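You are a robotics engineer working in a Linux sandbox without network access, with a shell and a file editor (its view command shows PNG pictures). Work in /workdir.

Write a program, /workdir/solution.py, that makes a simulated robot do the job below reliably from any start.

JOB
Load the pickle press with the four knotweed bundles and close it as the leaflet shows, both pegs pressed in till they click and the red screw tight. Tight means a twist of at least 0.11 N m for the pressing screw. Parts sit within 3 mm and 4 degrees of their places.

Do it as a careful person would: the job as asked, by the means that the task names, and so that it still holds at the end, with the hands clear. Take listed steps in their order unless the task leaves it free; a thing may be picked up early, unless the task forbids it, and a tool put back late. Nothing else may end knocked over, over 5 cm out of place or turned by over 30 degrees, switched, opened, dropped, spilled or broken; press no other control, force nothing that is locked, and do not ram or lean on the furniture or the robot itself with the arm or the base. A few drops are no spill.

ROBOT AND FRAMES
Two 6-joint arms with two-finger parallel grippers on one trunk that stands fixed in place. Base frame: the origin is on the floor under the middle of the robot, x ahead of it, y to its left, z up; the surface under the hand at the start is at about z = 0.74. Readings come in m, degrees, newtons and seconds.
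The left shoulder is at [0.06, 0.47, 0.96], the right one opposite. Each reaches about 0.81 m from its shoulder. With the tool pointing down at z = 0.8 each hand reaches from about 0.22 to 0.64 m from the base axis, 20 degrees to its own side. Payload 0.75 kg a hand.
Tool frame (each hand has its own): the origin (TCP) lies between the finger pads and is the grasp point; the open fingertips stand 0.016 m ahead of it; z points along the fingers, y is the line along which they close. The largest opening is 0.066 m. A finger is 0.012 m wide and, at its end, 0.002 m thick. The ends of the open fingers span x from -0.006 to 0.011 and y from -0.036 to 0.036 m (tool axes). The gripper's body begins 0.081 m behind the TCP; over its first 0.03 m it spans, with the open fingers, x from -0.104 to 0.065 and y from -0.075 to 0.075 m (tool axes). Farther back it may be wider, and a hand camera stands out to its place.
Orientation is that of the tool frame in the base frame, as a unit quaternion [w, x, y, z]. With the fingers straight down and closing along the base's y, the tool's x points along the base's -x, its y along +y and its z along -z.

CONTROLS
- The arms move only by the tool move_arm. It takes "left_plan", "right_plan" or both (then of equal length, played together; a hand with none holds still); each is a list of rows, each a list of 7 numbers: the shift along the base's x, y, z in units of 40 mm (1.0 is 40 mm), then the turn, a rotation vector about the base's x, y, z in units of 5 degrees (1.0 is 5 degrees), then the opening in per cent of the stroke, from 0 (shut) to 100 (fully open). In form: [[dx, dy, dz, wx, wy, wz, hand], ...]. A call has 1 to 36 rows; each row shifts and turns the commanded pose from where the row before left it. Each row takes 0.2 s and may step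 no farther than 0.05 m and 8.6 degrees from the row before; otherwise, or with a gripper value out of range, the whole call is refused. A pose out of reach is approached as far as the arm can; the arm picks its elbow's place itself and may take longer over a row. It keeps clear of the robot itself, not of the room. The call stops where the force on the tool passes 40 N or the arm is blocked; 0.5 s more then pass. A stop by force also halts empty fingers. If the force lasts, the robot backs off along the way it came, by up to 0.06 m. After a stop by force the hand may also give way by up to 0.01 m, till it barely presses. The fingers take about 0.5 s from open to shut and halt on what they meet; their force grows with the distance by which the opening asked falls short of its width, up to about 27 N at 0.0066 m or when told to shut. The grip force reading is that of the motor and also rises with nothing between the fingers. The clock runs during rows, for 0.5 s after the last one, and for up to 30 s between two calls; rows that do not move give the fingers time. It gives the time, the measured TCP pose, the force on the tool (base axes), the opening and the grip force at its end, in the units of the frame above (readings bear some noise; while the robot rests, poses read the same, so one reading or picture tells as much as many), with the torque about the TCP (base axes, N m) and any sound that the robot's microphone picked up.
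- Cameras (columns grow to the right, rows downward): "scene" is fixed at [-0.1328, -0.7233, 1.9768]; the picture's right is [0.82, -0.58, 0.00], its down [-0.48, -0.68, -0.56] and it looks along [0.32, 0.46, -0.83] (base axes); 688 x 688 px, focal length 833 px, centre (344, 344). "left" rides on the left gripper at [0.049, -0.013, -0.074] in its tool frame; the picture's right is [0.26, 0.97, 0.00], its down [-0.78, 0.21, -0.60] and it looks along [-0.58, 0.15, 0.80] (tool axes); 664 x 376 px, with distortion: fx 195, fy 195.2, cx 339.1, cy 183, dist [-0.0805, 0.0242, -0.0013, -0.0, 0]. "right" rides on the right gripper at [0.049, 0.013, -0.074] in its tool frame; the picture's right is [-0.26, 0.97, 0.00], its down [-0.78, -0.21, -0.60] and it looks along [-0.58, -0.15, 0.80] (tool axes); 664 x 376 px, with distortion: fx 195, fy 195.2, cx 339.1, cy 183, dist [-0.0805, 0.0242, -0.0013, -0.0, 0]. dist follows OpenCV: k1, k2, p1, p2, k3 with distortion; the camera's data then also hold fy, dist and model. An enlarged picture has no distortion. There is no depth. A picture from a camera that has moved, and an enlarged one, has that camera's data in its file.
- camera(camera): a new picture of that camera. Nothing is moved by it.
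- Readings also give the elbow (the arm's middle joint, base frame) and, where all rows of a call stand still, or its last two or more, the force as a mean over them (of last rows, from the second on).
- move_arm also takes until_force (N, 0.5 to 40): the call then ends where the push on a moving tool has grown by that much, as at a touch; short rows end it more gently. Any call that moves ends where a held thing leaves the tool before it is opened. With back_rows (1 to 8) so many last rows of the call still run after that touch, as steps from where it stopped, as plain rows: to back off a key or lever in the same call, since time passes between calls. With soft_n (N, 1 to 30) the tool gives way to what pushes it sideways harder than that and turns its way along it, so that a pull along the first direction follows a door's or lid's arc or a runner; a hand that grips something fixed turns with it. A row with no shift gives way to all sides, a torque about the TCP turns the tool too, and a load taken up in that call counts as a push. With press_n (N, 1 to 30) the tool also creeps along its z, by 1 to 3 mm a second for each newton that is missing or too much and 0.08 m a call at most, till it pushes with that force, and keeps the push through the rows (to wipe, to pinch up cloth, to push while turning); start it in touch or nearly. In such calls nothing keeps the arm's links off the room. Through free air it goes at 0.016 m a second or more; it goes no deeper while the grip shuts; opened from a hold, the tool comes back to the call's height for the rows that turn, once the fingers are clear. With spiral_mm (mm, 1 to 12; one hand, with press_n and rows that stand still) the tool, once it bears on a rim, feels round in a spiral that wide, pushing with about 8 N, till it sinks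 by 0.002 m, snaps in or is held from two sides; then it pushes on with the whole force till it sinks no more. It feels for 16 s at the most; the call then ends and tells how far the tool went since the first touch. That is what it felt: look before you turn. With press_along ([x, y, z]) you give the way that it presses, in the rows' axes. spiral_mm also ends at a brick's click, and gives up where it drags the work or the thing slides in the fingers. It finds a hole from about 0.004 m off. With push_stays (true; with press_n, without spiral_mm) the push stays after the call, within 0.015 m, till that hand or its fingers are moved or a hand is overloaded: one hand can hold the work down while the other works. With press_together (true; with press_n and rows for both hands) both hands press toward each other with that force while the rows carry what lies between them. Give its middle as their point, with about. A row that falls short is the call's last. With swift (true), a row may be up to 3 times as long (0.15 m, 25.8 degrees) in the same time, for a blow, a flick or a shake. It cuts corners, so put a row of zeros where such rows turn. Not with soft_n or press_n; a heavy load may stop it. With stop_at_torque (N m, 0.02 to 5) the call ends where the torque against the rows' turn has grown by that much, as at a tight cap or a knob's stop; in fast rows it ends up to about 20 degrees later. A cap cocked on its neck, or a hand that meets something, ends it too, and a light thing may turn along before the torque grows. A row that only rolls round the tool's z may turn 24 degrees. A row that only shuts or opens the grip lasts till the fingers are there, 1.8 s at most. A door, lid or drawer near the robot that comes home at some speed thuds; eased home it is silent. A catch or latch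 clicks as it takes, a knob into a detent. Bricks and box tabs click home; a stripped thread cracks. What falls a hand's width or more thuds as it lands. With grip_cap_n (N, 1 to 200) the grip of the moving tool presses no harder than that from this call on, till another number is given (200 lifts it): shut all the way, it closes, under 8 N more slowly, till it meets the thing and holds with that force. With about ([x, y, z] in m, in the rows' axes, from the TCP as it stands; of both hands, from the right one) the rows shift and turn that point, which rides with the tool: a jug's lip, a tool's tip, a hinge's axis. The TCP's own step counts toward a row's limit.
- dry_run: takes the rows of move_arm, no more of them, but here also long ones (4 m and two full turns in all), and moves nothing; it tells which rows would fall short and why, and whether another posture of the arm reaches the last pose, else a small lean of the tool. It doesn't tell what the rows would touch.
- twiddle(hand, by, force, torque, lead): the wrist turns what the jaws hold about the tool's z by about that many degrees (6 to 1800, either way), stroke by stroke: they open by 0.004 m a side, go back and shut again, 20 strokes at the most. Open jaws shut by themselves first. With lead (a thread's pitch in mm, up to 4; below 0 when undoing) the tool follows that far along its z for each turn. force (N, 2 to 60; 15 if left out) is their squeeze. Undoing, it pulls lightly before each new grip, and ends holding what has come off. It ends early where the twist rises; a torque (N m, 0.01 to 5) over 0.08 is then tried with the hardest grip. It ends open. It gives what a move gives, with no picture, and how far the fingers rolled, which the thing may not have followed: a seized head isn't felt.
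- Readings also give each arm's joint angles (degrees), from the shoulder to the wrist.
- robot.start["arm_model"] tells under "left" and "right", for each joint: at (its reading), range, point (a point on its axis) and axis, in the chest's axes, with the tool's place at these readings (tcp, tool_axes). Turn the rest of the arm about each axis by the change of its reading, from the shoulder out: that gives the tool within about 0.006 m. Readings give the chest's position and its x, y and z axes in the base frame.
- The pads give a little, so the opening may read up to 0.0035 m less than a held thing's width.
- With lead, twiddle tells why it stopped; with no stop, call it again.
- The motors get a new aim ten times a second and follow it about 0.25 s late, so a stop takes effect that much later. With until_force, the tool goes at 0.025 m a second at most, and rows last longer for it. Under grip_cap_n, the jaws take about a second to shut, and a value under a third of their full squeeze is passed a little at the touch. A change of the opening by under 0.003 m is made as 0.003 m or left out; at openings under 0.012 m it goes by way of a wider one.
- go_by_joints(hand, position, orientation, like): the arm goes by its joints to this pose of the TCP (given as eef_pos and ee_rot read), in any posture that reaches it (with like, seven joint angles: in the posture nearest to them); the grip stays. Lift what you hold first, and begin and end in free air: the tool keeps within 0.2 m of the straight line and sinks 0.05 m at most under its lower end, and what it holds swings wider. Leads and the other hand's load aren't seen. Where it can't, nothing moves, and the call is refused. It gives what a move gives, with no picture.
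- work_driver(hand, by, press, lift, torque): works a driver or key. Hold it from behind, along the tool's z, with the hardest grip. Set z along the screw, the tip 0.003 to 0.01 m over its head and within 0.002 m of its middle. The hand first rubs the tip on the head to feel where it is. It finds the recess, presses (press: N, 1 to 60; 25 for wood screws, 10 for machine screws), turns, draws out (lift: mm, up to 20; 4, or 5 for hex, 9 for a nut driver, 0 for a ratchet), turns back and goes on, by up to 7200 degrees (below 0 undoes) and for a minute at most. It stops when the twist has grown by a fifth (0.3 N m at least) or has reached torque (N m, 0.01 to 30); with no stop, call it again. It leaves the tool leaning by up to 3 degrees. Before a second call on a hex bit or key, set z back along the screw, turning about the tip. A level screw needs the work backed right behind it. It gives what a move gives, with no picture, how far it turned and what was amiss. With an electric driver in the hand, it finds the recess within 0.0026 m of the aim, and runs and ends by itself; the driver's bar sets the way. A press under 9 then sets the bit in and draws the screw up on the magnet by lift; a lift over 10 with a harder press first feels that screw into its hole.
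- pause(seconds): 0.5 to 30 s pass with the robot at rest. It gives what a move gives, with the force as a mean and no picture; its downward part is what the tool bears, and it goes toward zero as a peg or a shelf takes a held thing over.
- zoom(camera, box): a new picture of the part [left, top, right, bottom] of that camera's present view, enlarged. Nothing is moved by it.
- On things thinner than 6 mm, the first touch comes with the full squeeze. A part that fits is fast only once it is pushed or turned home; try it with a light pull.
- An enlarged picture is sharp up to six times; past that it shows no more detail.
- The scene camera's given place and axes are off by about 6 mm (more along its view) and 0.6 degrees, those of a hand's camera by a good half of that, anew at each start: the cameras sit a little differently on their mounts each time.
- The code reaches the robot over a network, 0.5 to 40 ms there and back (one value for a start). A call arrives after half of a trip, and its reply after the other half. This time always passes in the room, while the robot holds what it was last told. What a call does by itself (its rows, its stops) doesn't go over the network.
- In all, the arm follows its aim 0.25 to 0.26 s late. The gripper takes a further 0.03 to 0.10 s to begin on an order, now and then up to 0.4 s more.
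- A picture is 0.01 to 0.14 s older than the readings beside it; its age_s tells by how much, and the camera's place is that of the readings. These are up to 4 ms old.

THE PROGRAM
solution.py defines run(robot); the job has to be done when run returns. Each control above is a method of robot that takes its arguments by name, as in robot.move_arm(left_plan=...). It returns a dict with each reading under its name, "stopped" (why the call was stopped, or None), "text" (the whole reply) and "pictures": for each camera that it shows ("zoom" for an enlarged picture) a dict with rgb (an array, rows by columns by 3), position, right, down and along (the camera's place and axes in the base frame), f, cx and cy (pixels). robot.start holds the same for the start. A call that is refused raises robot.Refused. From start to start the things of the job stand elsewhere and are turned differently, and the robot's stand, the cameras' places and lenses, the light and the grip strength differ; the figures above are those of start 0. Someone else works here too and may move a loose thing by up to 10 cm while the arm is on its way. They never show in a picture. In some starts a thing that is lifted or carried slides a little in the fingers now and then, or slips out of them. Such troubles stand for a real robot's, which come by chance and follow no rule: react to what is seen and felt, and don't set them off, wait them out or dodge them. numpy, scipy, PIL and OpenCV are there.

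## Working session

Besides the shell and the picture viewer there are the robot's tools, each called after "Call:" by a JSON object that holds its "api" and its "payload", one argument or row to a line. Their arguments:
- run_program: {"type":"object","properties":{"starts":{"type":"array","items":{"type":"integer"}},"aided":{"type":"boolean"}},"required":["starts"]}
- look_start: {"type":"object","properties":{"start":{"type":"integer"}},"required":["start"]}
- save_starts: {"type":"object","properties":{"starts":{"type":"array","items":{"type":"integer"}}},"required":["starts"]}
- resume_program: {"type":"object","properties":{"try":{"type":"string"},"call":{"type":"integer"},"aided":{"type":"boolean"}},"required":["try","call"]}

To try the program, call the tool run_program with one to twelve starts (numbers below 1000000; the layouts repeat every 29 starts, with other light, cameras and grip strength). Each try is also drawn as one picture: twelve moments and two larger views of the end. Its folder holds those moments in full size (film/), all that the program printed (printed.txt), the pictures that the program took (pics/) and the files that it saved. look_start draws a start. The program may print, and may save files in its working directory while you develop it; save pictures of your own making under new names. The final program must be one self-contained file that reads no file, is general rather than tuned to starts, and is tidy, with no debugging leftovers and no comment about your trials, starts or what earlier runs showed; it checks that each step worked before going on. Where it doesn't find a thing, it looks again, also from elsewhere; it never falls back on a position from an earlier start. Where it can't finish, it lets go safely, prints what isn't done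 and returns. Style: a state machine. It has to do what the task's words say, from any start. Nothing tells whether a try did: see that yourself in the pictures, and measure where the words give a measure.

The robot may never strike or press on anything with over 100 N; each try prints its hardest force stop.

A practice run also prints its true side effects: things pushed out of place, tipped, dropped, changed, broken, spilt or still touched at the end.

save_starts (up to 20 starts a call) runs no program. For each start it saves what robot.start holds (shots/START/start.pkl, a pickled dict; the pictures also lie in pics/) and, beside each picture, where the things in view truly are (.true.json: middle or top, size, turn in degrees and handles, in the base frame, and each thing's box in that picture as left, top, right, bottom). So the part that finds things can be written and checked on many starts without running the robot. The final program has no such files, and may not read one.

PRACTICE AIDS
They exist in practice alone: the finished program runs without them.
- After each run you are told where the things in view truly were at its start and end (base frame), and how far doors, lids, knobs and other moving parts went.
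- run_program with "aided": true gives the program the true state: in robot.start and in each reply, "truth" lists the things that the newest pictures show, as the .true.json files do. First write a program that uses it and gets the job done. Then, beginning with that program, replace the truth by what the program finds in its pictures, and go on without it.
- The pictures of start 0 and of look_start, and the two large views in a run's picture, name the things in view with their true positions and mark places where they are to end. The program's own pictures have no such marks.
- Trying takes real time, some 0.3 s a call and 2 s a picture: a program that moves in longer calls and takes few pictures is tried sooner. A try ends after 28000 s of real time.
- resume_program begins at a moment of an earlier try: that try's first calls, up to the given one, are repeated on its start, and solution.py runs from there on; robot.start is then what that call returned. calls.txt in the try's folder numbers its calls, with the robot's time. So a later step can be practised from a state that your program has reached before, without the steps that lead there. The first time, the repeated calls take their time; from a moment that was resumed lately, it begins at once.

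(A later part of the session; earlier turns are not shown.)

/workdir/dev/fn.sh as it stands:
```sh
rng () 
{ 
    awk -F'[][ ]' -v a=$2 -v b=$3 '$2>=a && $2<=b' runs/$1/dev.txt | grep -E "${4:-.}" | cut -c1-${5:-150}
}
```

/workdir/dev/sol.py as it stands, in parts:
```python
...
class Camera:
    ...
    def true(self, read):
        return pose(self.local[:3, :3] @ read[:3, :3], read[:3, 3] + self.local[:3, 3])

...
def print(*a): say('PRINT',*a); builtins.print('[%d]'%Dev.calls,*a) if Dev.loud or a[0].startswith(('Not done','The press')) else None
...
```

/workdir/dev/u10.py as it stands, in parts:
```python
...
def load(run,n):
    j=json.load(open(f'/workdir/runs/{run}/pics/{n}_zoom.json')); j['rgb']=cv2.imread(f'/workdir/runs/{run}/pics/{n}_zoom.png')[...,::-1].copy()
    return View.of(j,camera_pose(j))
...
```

```bash
cd /workdir; . dev/fn.sh; grep -E "FOUND.*peg|examine peg|RUMMAGE|PRINT|STATE|TOOK" runs/089_start188/dev.txt | cut -c1-150 | head -120; python3 - <<'E'
import json,glob
for s in (14,):
    for f in glob.glob(f'/workdir/shots/{s}/pics/*.true.json'):
        d=json.load(open(f)); d=d if isinstance(d,list) else d.get('things',d)
        print(f,[(t['name'],t.get('centre') or t.get('middle')) for t in d if 'peg' in t['name']])
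E
```

```text
[2 2] STATE SURVEY t 0 cpu 1
[47 13] examine peg 0.08 [ 0.6  -0.34  0.75]
[47 13] FOUND scene peg [ 0.6  -0.33  0.75] err [-17.1   1.4   0.1] yaw 88.0
[48 13] examine peg -0.48 [0.56 0.68 0.75]
[49 13] examine peg -0.47 [0.54 0.68 0.75]
[50 13] examine peg -0.46 [0.39 0.68 0.75]
[51 13] examine peg -0.47 [0.45 0.68 0.75]
[52 13] examine peg -0.42 [0.45 0.22 0.75]
[53 13] examine peg -0.48 [0.59 0.68 0.75]
[54 13] examine peg -0.40 [ 0.24 -0.13  0.75]
[55 13] examine peg -0.46 [0.42 0.68 0.75]
[78 54] examine peg -0.43 [ 0.48 -0.63  0.75]
[79 54] examine peg -0.41 [ 0.42 -0.37  0.75]
[80 54] examine peg -0.58 [ 0.52 -0.52  0.75]
[81 54] examine peg -0.47 [ 0.54 -0.55  0.75]
[82 54] examine peg -0.49 [ 0.48 -0.62  0.75]
[83 54] examine peg -0.58 [ 0.48 -0.52  0.75]
[84 54] examine peg -0.42 [ 0.58 -0.57  0.75]
[85 54] examine peg -0.59 [ 0.47 -0.52  0.75]
[86 54] examine peg -0.43 [ 0.59 -0.54  0.75]
[95 78] examine peg -0.30 [ 0.7  -0.54  0.75]
[96 78] examine peg -0.30 [ 0.68 -0.54  0.75]
[97 78] examine peg -0.31 [ 0.65 -0.55  0.75]
[98 78] examine peg -0.26 [ 0.72 -0.54  0.75]
[99 78] examine peg -0.22 [ 0.63 -0.54  0.75]
[100 78] examine peg -0.57 [ 0.75 -0.57  0.75]
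[101 78] examine peg -0.45 [ 0.86 -0.55  0.75]
[102 78] examine peg -0.27 [ 0.75 -0.54  0.75]
[103 78] examine peg -0.45 [ 0.47 -0.1   0.75]
[112 87] examine peg -0.31 [ 0.43 -0.36  0.75]
[113 87] examine peg -0.45 [ 0.29 -0.36  0.75]
[114 87] examine peg -0.46 [ 0.35 -0.36  0.75]
[115 87] examine peg -0.13 [ 0.64 -0.54  0.75]
[116 87] examine peg -0.19 [ 0.66 -0.54  0.75]
[117 87] examine peg -0.51 [ 0.29 -0.06  0.75]
[118 87] examine peg -0.50 [ 0.43 -0.41  0.75]
[119 87] examine peg -0.47 [ 0.3  -0.55  0.75]
[120 87] examine peg -0.52 [ 0.4  -0.41  0.75]
[129 94] examine peg -0.33 [ 0.39 -0.61  0.75]
[130 94] examine peg -0.30 [ 0.72 -0.54  0.75]
[131 94] examine peg -0.31 [ 0.51 -0.62  0.75]
[132 94] examine peg -0.40 [ 0.71 -0.54  0.75]
[133 94] examine peg -0.44 [ 0.59 -0.58  0.75]
[134 94] examine peg -0.29 [ 0.48 -0.64  0.75]
[135 94] examine peg -0.46 [ 0.69 -0.54  0.75]
[136 94] examine peg -0.55 [ 0.42 -0.59  0.75]
[137 94] examine peg -0.37 [ 0.41 -0.61  0.75]
[148 108] examine peg -0.45 [ 0.46 -0.09  0.75]
[149 108] examine peg -0.47 [0.55 0.26 0.75]
[150 108] examine peg -0.52 [0.44 0.46 0.75]
[151 108] examine peg -0.44 [ 0.48 -0.22  0.75]
[152 108] examine peg -0.40 [ 0.46 -0.2   0.75]
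[153 108] examine peg -0.51 [0.46 0.45 0.75]
[154 108] examine peg -0.46 [0.36 0.43 0.75]
[155 108] examine peg -0.59 [ 0.35 -0.08  0.75]
[156 108] examine peg -0.65 [0.47 0.33 0.75]
[163 117] examine peg -0.22 [0.49 0.52 0.75]
[164 117] examine peg -0.32 [0.64 0.68 0.75]
[165 117] examine peg -0.40 [0.46 0.56 0.75]
[166 117] examine peg -0.44 [0.5  0.51 0.75]
[167 117] examine peg -0.24 [0.47 0.55 0.75]
[168 117] examine peg -0.46 [0.66 0.68 0.75]
[169 117] examine peg -0.43 [0.24 0.63 0.75]
[170 117] examine peg -0.58 [0.34 0.64 0.75]
[179 132] examine peg -0.34 [ 0.73 -0.54  0.75]
[180 132] examine peg -0.37 [ 0.51 -0.63  0.75]
[181 132] examine peg -0.45 [ 0.67 -0.63  0.75]
[182 132] examine peg -0.41 [ 0.63 -0.54  0.75]
[183 132] examine peg -0.36 [ 0.66 -0.54  0.75]
[184 132] examine peg -0.37 [ 0.71 -0.54  0.75]
[185 132] examine peg -0.45 [ 0.57 -0.54  0.75]
[186 132] examine peg -0.48 [ 0.61 -0.54  0.75]
[187 132] examine peg -0.36 [ 0.68 -0.54  0.75]
[197 139] examine peg 0.20 [ 0.27 -0.04  0.75]
[197 139] FOUND right peg [ 0.27 -0.03  0.75] err [-3.2  4.9  0. ] yaw -89.4
[197 139] STATE TUB t 554 cpu 92
[211 172] TOOK tub left yaw lean roll -180 0 0 cost 0.2
[226 194] STATE GRID t 628 cpu 104
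[241 221] TOOK grid left yaw lean roll 90 -9 0 cost 0.4
[287 278] STATE BUNDLES t 743 cpu 120
[302 310] TOOK bundle left yaw lean roll -90 0 -23 cost 3.1
[349 356] STATE BUNDLES t 881 cpu 143
[366 395] TOOK bundle left yaw lean roll -90 0 -23 cost 3.3
[403 430] STATE BUNDLES t 1006 cpu 164
[419 462] TOOK bundle left yaw lean roll -90 0 0 cost 1.3
[449 495] STATE BUNDLES t 1086 cpu 177
[466 526] TOOK bundle left yaw lean roll -90 0 0 cost 1.3
[497 558] STATE BUNDLES t 1159 cpu 187
[497 558] STATE PLATE t 1159 cpu 187
[523 600] TOOK plate right yaw lean roll 90 27 0 cost 2.2
[545 627] PRINT Trying to put the plate on the bundles: INJECTED
[548 633] STATE PLATE t 1248 cpu 204
[566 652] PRINT Trying to put the plate on the bundles: the plate met something on the way down
[566 652] STATE PLATE t 1282 cpu 210
[622 711] STATE LID t 1369 cpu 227
[637 740] TOOK lid right yaw lean roll -90 27 0 cost 1.7
[658 788] STATE PEGS t 1427 cpu 234
[674 815] TOOK peg right yaw lean roll -90 40 0 cost 5.6
[713 862] STATE PEGS t 1476 cpu 239
[726 881] PRINT Trying to press both pegs in till they click: the peg is not where it was
[734 887] examine peg -0.45 [0.45 0.44 0.75]
[735 887] examine peg -0.48 [0.53 0.68 0.75]
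[736 887] examine peg -0.22 [ 0.59 -0.54  0.75]
[737 887] examine peg -0.48 [0.59 0.68 0.75]
[738 887] examine peg -0.47 [0.56 0.68 0.75]
[739 887] examine peg -0.48 [0.42 0.68 0.75]
[740 887] examine peg -0.46 [0.37 0.68 0.75]
[741 887] examine peg -0.48 [0.45 0.68 0.75]
[742 887] examine peg -0.33 [ 0.59 -0.58  0.75]
[749 895] examine peg -0.53 [ 0.34 -0.36  0.75]
[750 895] examine peg -0.39 [ 0.44 -0.38  0.75]
[751 895] examine peg -0.47 [ 0.41 -0.36  0.75]
[752 895] examine peg -0.33 [0.25 0.2  0.75]
[753 895] examine peg -0.51 [ 0.43 -0.4   0.75]
[754 895] examine peg -0.45 [ 0.38 -0.41  0.75]
[755 895] examine peg -0.42 [ 0.45 -0.09  0.75]
[756 895] examine peg -0.56 [ 0.45 -0.5   0.75]
[757 895] examine peg -0.52 [0.23 0.3  0.75]
[764 901] examine peg -0.48 [ 0.52 -0.13  0.75]
[772 910] examine peg -0.40 [0.47 0.   0.75]
/workdir/shots/14/pics/000_scene.true.json [('locking peg', [0.273, -0.037, 0.75]), ('locking peg', [0.614, -0.329, 0.75])]
/workdir/shots/14/pics/000_right.true.json [('locking peg', [0.273, -0.037, 0.75]), ('locking peg', [0.614, -0.329, 0.75])]
/workdir/shots/14/pics/000_left.true.json [('locking peg', [0.273, -0.037, 0.75]), ('locking peg', [0.614, -0.329, 0.75])]
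```

```bash
cd /workdir; . dev/fn.sh; rng 089_start188 713 728 . 170; grep -E "FOUND|RUMMAGE|PRINT|examine peg (0|-0.0|-0.1)|examine peg.*0.6. +-0.3" runs/089_start188/dev.txt | awk -F'[][ ]' '$2>720' | cut -c1-150; ls runs/089_start188/v | awk -F_ '($1>=715 && $1<=727) || $1==47'; sed -n 200,360p src/f_eyes.py
```

```text
[713 862]  measure right peg span 9/7 match 0.97 mk 0.00 shown 0.67 surp 1.4 [-0.9 -0.7  1.7  0.2 -0.4 -0.1] err [-4.3 -4.7 -0.5] yaw -73.5
[713 862] STANDS True peg [96.2  0.2 78.2] yaw -60.4 tilt 1.4 TRUE [95.2  0.6 79. ] yaw 14 tilt 1
[713 862] STATE PEGS t 1476 cpu 239
[713 862] direct inf
[713 862] relay 5.2
[714 871] travel left [0.09 0.24 1.  ] q [-82. 102. 113.  -0.  79.  -2.] bias [-4.6 -4.2 -2.1  0.8 -1.5 -4. ]
[715 872] grip right 19.0 -> 19.4 0.0
[716 877] travel right [ 0.27 -0.05  0.86] q [ 64.  47.  71.  -3.  68. -27.] bias [-15.   -2.   -4.    1.8   2.    1.7]
[717 877]  measure right peg span 24/5 match 0.96 mk 0.00 shown 1.00 surp 1.6 [-5.8 -7.6 -4.3 -0.4  0.4  1.4] err [-12.1  -3.8  -4.3] yaw -88.1
[718 877]  measure right peg span 4/2 match 0.95 mk 0.00 shown 1.00 surp 0.3 [-0.1  0.3 -0.7  0.   0.   0.1] err [-7.2  3.  -0.7] yaw -89.1
[719 878] travel right [ 0.27 -0.05  0.81] q [ 64.  43.  76.  -3.  59. -28.] bias [-10.9   3.7  -0.    2.2   1.6   0.6]
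[720 881] settle right lag [-0.   1.2  1.4] trim [0. 0. 0. 0. 0. 0.]
[721 881]  measure right peg span 6/1 match 0.00 mk 0.00 shown 0.82 surp 0.0 [ 0.  0.  0.  0. -0.  0.] err [60.9 19.7  0. ] yaw 70.9
[721 881]   UNSEEN right peg
[726 881] cands [] t 1494
[726 881] PRINT Trying to press both pegs in till they click: the peg is not where it was
[727 883] line right [266.9 -50.1 796.5] lag [-0.1  1.3  2.6] F [2.3, 4.0, -2.8] w 19.4
[728 887] travel right [ 0.08 -0.24  1.  ] q [ 83. 102. 113.   0.  79.   3.] bias [-10.9   3.7  -0.    2.2   1.6   0.6]
[726 881] PRINT Trying to press both pegs in till they click: the peg is not where it was
[854 972] PRINT Trying to press both pegs in till they click: not found: peg
[885 988] RUMMAGE peg False
[894 1008] examine peg -0.15 [ 0.34 -0.36  0.75]
[897 1008] examine peg -0.15 [ 0.28 -0.36  0.75]
[976 1064] examine peg -0.10 [ 0.44 -0.62  0.75]
[978 1064] FOUND right peg [ 0.44 -0.63  0.75] err [ 257.5 -573.5   -0. ] yaw -13.5
[994 1072] PRINT Trying to press both pegs in till they click: the peg is not where it was
[1025 1092] RUMMAGE peg False
[1087 1139] examine peg -0.14 [ 0.56 -0.53  0.75]
[1087 1139] FOUND right peg [ 0.6  -0.54  0.75] err [ 155.2 -613.2  -69. ] yaw 79.5
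[1104 1149] examine peg -0.15 [ 0.65 -0.65  0.75]
[1105 1149] PRINT Trying to press both pegs in till they click: the peg is not where it was
[1132 1168] RUMMAGE peg False
[1225 1237] examine peg -0.04 [0.47 0.45 0.75]
[1225 1237] FOUND left peg [0.47 0.45 0.75] err [ 33.7 368.3 -66.8] yaw -9.2
[1239 1245] PRINT Trying to press both pegs in till they click: the peg is not where it was
[1263 1264] RUMMAGE peg False
[1383 1354] PRINT Trying to press both pegs in till they click: not found: peg
[1406 1370] RUMMAGE peg False
[1421 1382] FOUND left peg [0.47 0.67 0.75] err [ 33.6 611.3 -69. ] yaw -9.4
[1439 1392] PRINT Trying to press both pegs in till they click: the peg is not where it was
[1462 1412] RUMMAGE peg False
[1581 1505] PRINT Trying to press both pegs in till they click: not found: peg
[1588 1514] examine peg -0.19 [ 0.59 -0.54  0.75]
[1604 1525] RUMMAGE peg False
[1650 1563] FOUND right peg [ 0.39 -0.33  0.76] err [ 205.5 -271.3    8. ] yaw -84.0
[1664 1574] PRINT Trying to press both pegs in till they click: the peg is not where it was
[1665 1581] PRINT Not done: press both pegs in till they click; put the screw into the lid; tighten the screw
0047_scene_peg.jpg
0718_right_peg.jpg
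0721_right_peg_BAD.jpg
        chances = np.zeros((len(tools), len(spots)))
        for row, tool in zip(chances, tools):
            view.camera = tool @ hand.mount
            shown = np.flatnonzero(view.inside(view.project(spots), 10))
            x, y = view.project(spots[shown]).astype(int).T
            shown = shown[(view.hidden[y, x] == 0) & ~view.blocked(spots[shown])]
            row[shown] = np.clip((0.47 - norm(spots[shown] - view.camera[:3, 3])) / 0.14, 0, 1)
        return chances

    @staticmethod
    def candidates(view, shape, area, lies):
        """Likely poses (score, pose) of a shape within an area, at any yaw in one of some lies; the best first."""
        eye = view.camera[:3, 3]
        cell = np.clip(0.3 * (eye[2] - TABLE), 0.06, 0.36)
        step = max(2 * MM, shape.radius / (36 if shape is TUB else 22))
        yaws = np.arange(0, shape.period, min(np.degrees(2 * step / shape.radius), 12))
        counts = np.ceil((area[1] - area[0]) / cell).astype(int)
        half = (area[1] - area[0]) / counts / 2
        sweeps, found, clutter = {}, [], 0.8 * (shape is PEG)
        for index in np.ndindex(*counts):
            middle = np.r_[area[0] + (2 * np.array(index) + 1) * half, TABLE + 4 * MM]
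            seen = apply(inverse(view.camera), middle)
            if seen[2] < 0.04 or not view.inside(view.pixels(seen), -cell * view.focal / seen[2] / 2):
                continue
            band = round(2 * np.log2(seen[2]))
            if band not in sweeps:
                sweeps[band] = Sweep(view, shape, step, 2 ** (band / 2))
            poses = [moved(spin(UP, yaw) @ lie, middle) for yaw in yaws for lie in lies]
            found += sweeps[band].peaks(poses, (X, Y), half.max(), 6, 24 if shape.radius < 0.06 else 48, clutter)
        return sorted((peak for peak in found if peak[0] > 0.28 - 0.13 * clutter), key=lambda peak: -peak[0])

    def _taken(self, shape, at):
        """Whether a pose lies off the table or where something else is; the leaflet faces the robot from the back."""
        boards, border = shape in BOARDS, min(0.7 * shape.radius, 0.12)
        if (at[:2, 3] < WORK_AREA[0] + border).any() or (at[:2, 3] > WORK_AREA[1] - border).any():
            return True
        if shape is LEAFLET and (at[0, 3] < WORK_AREA[:, 0].mean() - 0.04 or at[0, 2] > -0.6):
            return True
        if any(box_distance(place, fixture.boxes, at[:3, 3]) < MM for fixture, place in self.fixtures()):
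            return True
        return any(box_distance(other.pose, other.shape.boxes, at[:3, 3])
                   < (60 if boards else 9 if other.shape is shape else 2) * MM
                   for other in self.things if other.known and (other.shape in BOARDS) == boards)

    @staticmethod
    def quality(fit, shape, shown):
        """How much better than fair a fit is, where some share of the outline ought to show."""
        return (fit.match - shape.fair - 0.5 * max(shown - fit.shown, 0) - (fit.surprise > 6)
                - 0.6 * max(LEAST_MARKED.get(shape, 0) - fit.marked, 0))

    def examine(self, camera, thing, at):
        """Take a close look at a candidate. Tells the quality of its fit, that fit, and whether it lies level."""
        shape = thing.shape
        expected, prior = self.resting(shape, at)
        fit = self.measure(camera, thing, expected, prior + self.map.height_doubt(camera),
                           8 * MM + 0.13 * shape.radius, 20 if shape.radius < 0.06 else 4)
        if fit is None:
            return -np.inf, None, True
        options = [(fit, True)]
        for level, flip in [(False, 0)] + [(True, 180)] * (shape is PRESS_BOARD):
            guess = turned(fit.pose, UP, flip)
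            expected, prior = self.resting(shape, guess, level)
            guesses = [guess]
            if shape.radius < 0.06 and isinstance(camera, Hand) and 0.35 < fit.match < shape.fair:
                for pitch in (-22, -11, 11, 22):
                    poses = [turned(expected @ spin(X, pitch), UP, yaw) for yaw in (-8, 0, 8)]
                    guesses.append(self.seek(fit.view, shape, poses, 12 * MM))
            options.append((Fit.best(fit.view, shape, expected, prior + self.map.height_doubt(camera), guesses), level))
        return max(((self.quality(fit, shape, 0.8) - 0.07 * (not level), fit, level) for fit, level in options),
                   key=lambda verdict: verdict[0])

    def adopt(self, camera, thing, fit, level):
        """Put a thing on the map where a fit has it."""
        shape, found = thing.shape, fit.pose
        if shape.period == 180 and thing.last_seen is not None and found[:3, 0] @ thing.last_seen[:3, 0] < 0:
            found = found @ spin(UP, 180)
        flat = moved(spin(UP, yaw_of(found)) @ shape.rest, found[:3, 3])
        self.map.enter(thing, *self.resting(shape, flat, level))
        prior, rows = self.map.doubt(camera, thing)
        self.map.absorb(Fit.best(fit.view, shape, thing.pose, prior, [found]), prior, rows)

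    def take_bearings(self, hand, things):
        """Bring a hand's camera into step with a landmark, and then with what is known and looks like some things."""
        loose = [other for other in self.things if other.known and not other.carrier]
        twins = [other for other in loose if any(other.shape is thing.shape for thing in things)]
        landmarks = [other for other in loose if other.shape in (TUB, LID, GRID)
                     and gap(other.pose, hand.pose)[0] < 0.33
                     and self.shares(hand, [hand.pose], other, other.pose)[0] > 0.6]
        for other in sorted(landmarks, key=lambda other: gap(other.pose, [*twins, hand][0].pose)[0])[:1] + twins:
            self.observe(hand, other, firm=True)

    def overview(self, camera, things):
        """A wide view, without the robot, in which to seek some things."""
        if isinstance(camera, Hand):
            self.take_bearings(camera, things)
        view = camera.wide_view()
        camera.mask(view)
        for shape, at in self._robot_parts(camera):
            view.hide(shape.solids, at)
        return view

    def search(self, camera, things, area, leniency=0.1):
        """Look over an area for things whose places are not known. Tells whether all were found."""
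        view = self.overview(camera, things)
        for shape in dict.fromkeys(thing.shape for thing in things):
            missing = [thing for thing in things if thing.shape is shape and not thing.known]
            for other in self.things:
                if missing and other.known and other.shape not in BOARDS:
                    pieces = other.shape.solids if other.shape in (LEAFLET, BUNDLE) else other.shape.blocks
                    view.hide(pieces, other.pose)
            tried, doubtful = [], []
            for _, at in self.candidates(view, shape, area, [shape.rest]) if missing else []:
                if self._taken(shape, at) or any(norm(at[:3, 3] - spot) < 0.015 for spot in tried):
                    continue
                tried.append(at[:3, 3])
                quality, fit, level = self.examine(camera, missing[0], at)
                if not isinstance(camera, Hand):
                    quality -= 0.2 * sum(norm(at[:2, 3] - spot) < 0.025
                                         for kind, spot in self.let_downs if kind is shape)
                if quality > 0.04 and not self._taken(shape, fit.pose):
                    self.adopt(camera, missing.pop(0), fit, level)
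                elif quality > -leniency:
                    doubtful.append((quality, fit, level))
                if not missing or len(tried) >= (9 if shape.radius < 0.06 else 6):
                    break
            for _, fit, level in sorted(doubtful, key=lambda verdict: -verdict[0]):
                if missing and not self._taken(shape, fit.pose):
                    self.adopt(camera, missing.pop(0), fit, level)
        return all(thing.known for thing in things)

    def rummage(self, hand, thing, room, leniency):
        """Look round where a thing was last seen for it lying on or in something else in a room, level or not."""
        shape, middle = thing.shape, thing.last_seen[:2, 3]
        view = self.overview(hand, [thing])
        for twin in self.things:
            if twin.known and twin.shape is shape:
                view.hide(shape.solids, twin.pose)
        tilts = [(X, 0), (X, 20), (X, -20), (X, 45), (X, -45), (Y, 20), (Y, -20)] + [(X, 90)] * (shape in (PEG, SCREW))
        best = (-leniency, None)
        for height in range(4, 70, 16):
            lies = [raised(turned(shape.rest, axis, degrees), height) for axis, degrees in tilts]
            peaks = self.candidates(view, shape, np.array([middle - 0.09, middle + 0.09]), lies)
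            for at in [at for _, at in peaks if abs(room.distance(apply(at, shape.skin))) < 12 * MM][:2]:
                prior = spread((60, 60, 12), (14, 14, 30))
                fit = self.measure(hand, thing, at, prior, 10 * MM, 12)
                if fit is not None:
                    guesses = self.scatter(fit.view, shape, fit.pose, spread(4, 7))
                    fit = Fit.best(fit.view, shape, at, prior, [fit.pose, *guesses])
                    afloat = abs(room.distance(apply(fit.pose, shape.skin)) + 2 * MM)
                    quality = self.quality(fit, shape, 0.5) - 20 * max(afloat - 5 * MM, 0) + min(fit.merit(), 0)
                    best = max(best, (quality, fit), key=lambda verdict: verdict[0])
        if best[1] is not None:
            handy = UP + unit((hand.arm.shoulder - best[1].pose[:3, 3]) * [1, 1, 0]) / 2
            rolls = range(0, 360, {PEG: 10, SCREW: 180}.get(shape, 360))
            found = max((best[1].pose @ spin(UP, roll) for roll in rolls), key=lambda at: at[:3, 1] @ handy)
            self.map.enter(thing, found, spread(8, 8), beside=hand)
            if not self.observe(hand, thing, firm=True):
                self.map.forget(thing)
```

```bash
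cd /workdir; . dev/fn.sh; grep -E "peg.* err" runs/089_start188/dev.txt | awk -F'[][ ]' '$2>=721 && $2<=900' | cut -c1-160 | sed -n '1,3p;20,24p;60,64p'; rng 089_start188 854 886 'travel|cands|RUMM|STATE' 150; ls runs/089_start188/pics | wc -l; ls runs/089_start188/pics | sed -n '1,3p'; grep -n "" runs/089_start188/calls.txt | sed -n '718,728p;856,862p' | cut -c1-160; ls runs/089_start188/film
```

```text
[721 881]  measure right peg span 6/1 match 0.00 mk 0.00 shown 0.82 surp 0.0 [ 0.  0.  0.  0. -0.  0.] err [60.9 19.7  0. ] yaw 70.9
[734 887]  measure scene peg span 11/20 match 0.30 mk 0.00 shown 1.00 surp 1.3 [-2.2  2.5 -0.2 10.1 -0.9  5.4] err [ 10.3 379.3 -62.3] yaw -14.1
[735 887]  measure scene peg span 11/20 match 0.27 mk 0.00 shown 1.00 surp 0.5 [ 0.8 -2.2  0.3  0.  -0.  13.8] err [ 86.8 606.6 -68.7] yaw 81.7
[764 901]  measure right peg span 11/20 match 0.27 mk 0.00 shown 0.99 surp 0.2 [ 4.5 -2.4 -1.6  0.1  0.1 -1.2] err [  79.3 -200.3  -70.6] yaw 18.1
[772 910]  measure left peg span 11/20 match 0.44 mk 0.00 shown 0.62 surp 0.2 [ 0.5  0.9  0.4 -0.1  0.  -3.4] err [ 28.  -60.8 -68.6] yaw -13.4
[773 910]  measure left peg span 11/20 match 0.22 mk 0.00 shown 1.02 surp 0.4 [ -1.3   0.4   1.9   0.6   0.5 -11. ] err [ 25.2 147.3 -63.9] yaw -21.0
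[774 910]  measure left peg span 11/20 match 0.37 mk 0.00 shown 0.81 surp 0.7 [  3.6 -15.2  -0.3  -0.   -0.1 -20.5] err [  21.7 -136.1  -69.3] yaw 52.4
[775 910]  measure left peg span 11/20 match 0.48 mk 0.00 shown 0.88 surp 0.4 [-0.3 -2.3  2.   0.   0.1 -1.7] err [  20.6 -136.7  -67. ] yaw 71.2
[846 972]  measure right peg span 11/20 match 0.48 mk 0.00 shown 1.00 surp 1.5 [ 11.4  -9.3 -16.    0.1   0.   -7.9] err [ 271.6 -618.2  -85. ] yaw 79.5
[847 972]  measure right peg span 11/20 match 0.23 mk 0.00 shown 1.00 surp 0.5 [  1.2  -2.1   0.3   0.1   0.  -14.5] err [ 288.6 -641.1  -68.8] yaw -9.8
[848 972]  measure right peg span 11/20 match 0.47 mk 0.00 shown 1.00 surp 1.2 [  7.3  -7.6 -13.1   0.    0.    1.2] err [ 221.5 -618.5  -82.1] yaw 78.9
[849 972]  measure right peg span 11/20 match 0.34 mk 0.00 shown 1.00 surp 0.1 [ 0.9 -4.5 -0.4 -0.2 -0.1  0.9] err [ 440.  -552.2   -0.4] yaw -79.9
[850 972]  measure right peg span 11/20 match 0.42 mk 0.00 shown 1.00 surp 1.0 [  9.3  -6.5 -10.1  -0.    0.1  -8.6] err [ 196.4 -617.3  -79.1] yaw 78.8
[855 981] travel right [ 0.08 -0.24  1.  ] q [ 82. 102. 113.   0.  79.   2.] bias [-10.9   3.7  -0.    2.2   1.6   0.6]
[860 981] cands [0.26 0.23 0.23 0.23 0.23 0.23 0.23 0.23] t 1631
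[870 988] travel left [0.22 0.07 0.92] q [-67.  77. 111.   1.  23.  -5.] bias [-4.  -3.3 -1.5  0.8 -1.5 -4.1]
[875 988] cands [0.28 0.21 0.21 0.19 0.19 0.18 0.18] t 1644
[877 988] cands [0.25 0.23 0.21 0.2  0.2  0.19] t 1650
[879 988] cands [0.27 0.23 0.22 0.22 0.21 0.21 0.21 0.2 ] t 1654
[881 988] cands [0.23 0.22 0.22 0.21 0.2  0.19 0.19 0.18] t 1658
[883 988] cands [0.23 0.22 0.21 0.2  0.2  0.19 0.19 0.19] t 1662
[885 988] RUMMAGE peg False
[886 1005] travel left [0.09 0.24 1.  ] q [-83. 102. 113.  -0.  79.  -2.] bias [-4.  -3.3 -1.5  0.8 -1.5 -4.1]
2582
000_left.json
000_left.png
000_right.json
718:718 876.9 s zoom
719:719 878.5 s move_arm
720:720 880.6 s move_arm
721:721 880.6 s zoom
722:722 881.0 s zoom
723:723 881.0 s zoom
724:724 881.0 s zoom
725:725 881.0 s zoom
726:726 881.0 s zoom
727:727 883.4 s move_arm
728:728 886.9 s move_arm
856:856 981.1 s zoom
857:857 981.2 s zoom
858:858 981.2 s zoom
859:859 981.2 s zoom
860:860 981.2 s zoom
861:861 984.3 s zoom
862:862 984.4 s zoom
00_0s.png
01_60s.png
02_97s.png
03_163s.png
04_234s.png
05_371s.png
06_518s.png
07_755s.png
08_890s.png
09_1102s.png
10_1288s.png
11_1581s.png
```

View /workdir/runs/089_start188/film.png

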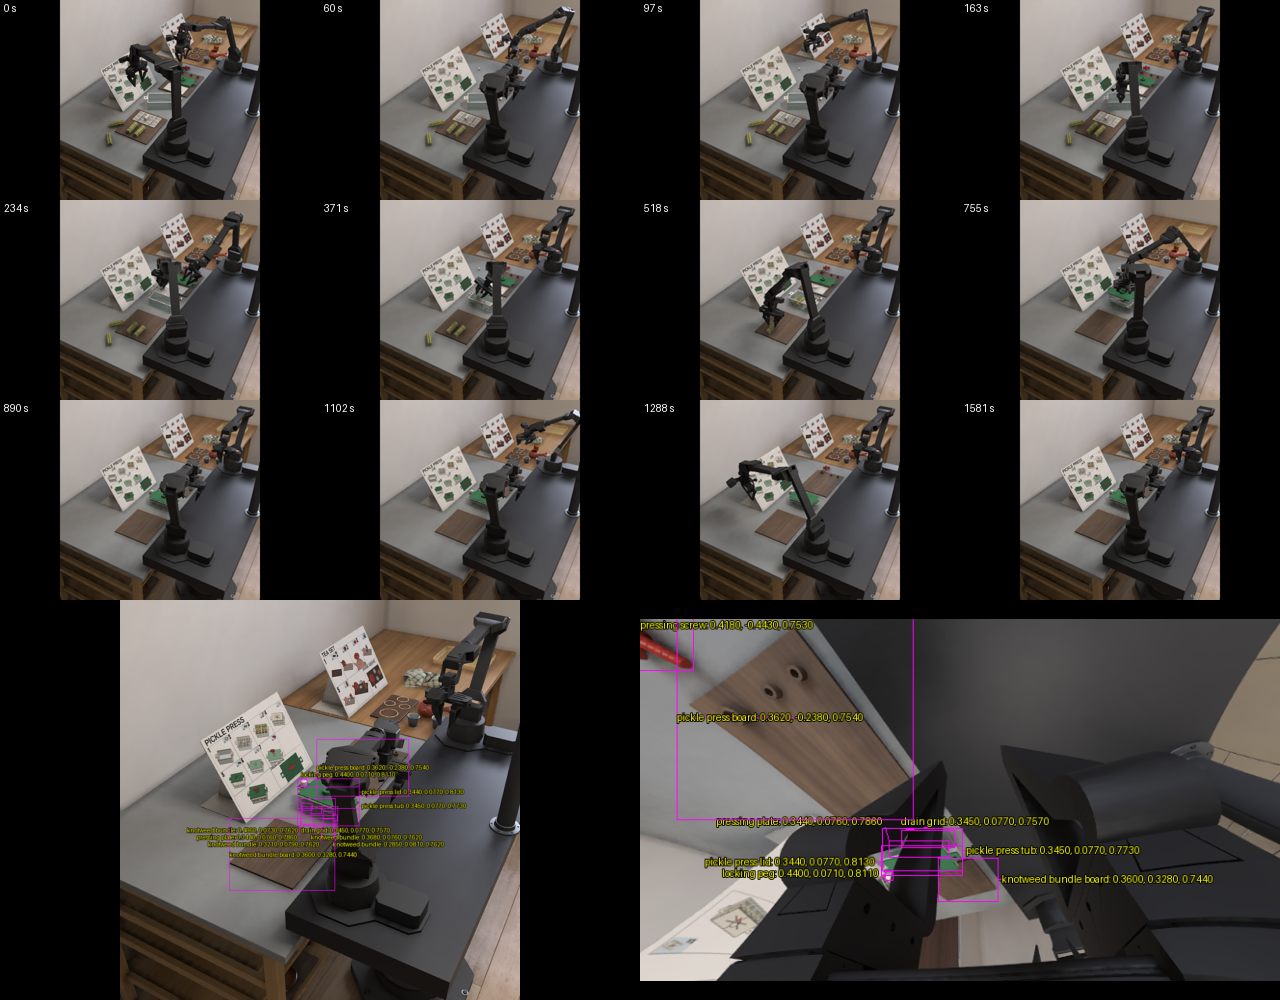

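```bash
cd /workdir; ls dev | head -100; wc -l src/*.py solution.py; awk 'length>120' solution.py | head; cp solution.py dev/final_v8.py; cp -r src dev/src_v16
```

```text
__pycache__
base.py
brief.sh
build.py
dev.txt
e069.txt
e075.txt
e083.txt
e10.py
e11.py
e12.py
e13.py
e14.py
e15.py
e16.py
e17.py
e18.py
e19.py
e20.py
e21.py
e22.py
e23.py
e24.py
e25.py
e26.py
e27.py
e28.py
e29.py
e30.py
e31.py
e32.py
e33.py
e5.py
e6.py
e7.py
e8.py
e9.py
e_009_start15.pkl
e_009_start18.pkl
e_009_start4.pkl
ed.py
edata.py
emodel.py
endcheck.py
ends.py
eng0.py
ent.py
fin.py
final_safe1.py
final_v2.py
final_v3.py
final_v4.py
final_v5.py
final_v6.py
final_v7.py
fingerfit.py
fn.sh
hook.py
lag.py
lib0.py
m.png
m1.png
mont.py
od.py
off.py
pic.py
plot.py
rect.py
rel.py
rel2.py
rel3.py
rel4.py
rev.py
shapefit.py
shapefit2.py
sol.py
src_v1
src_v10
src_v11
src_v12
src_v13
src_v14
src_v15
src_v2
src_v3
src_v4
src_v5
src_v6
src_v7
src_v8
src_v9
sum.sh
t1.py
t10.py
t11.py
t12.py
t13.py
t14.py
t15.py
t16.py
   143 src/a_geometry.py
   202 src/b_shapes.py
   267 src/c_vision.py
   220 src/d_arm.py
   241 src/e_map.py
   357 src/f_eyes.py
   348 src/g_planner.py
   457 src/h_skills.py
   672 src/i_job.py
  2907 solution.py
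  5814 total
```

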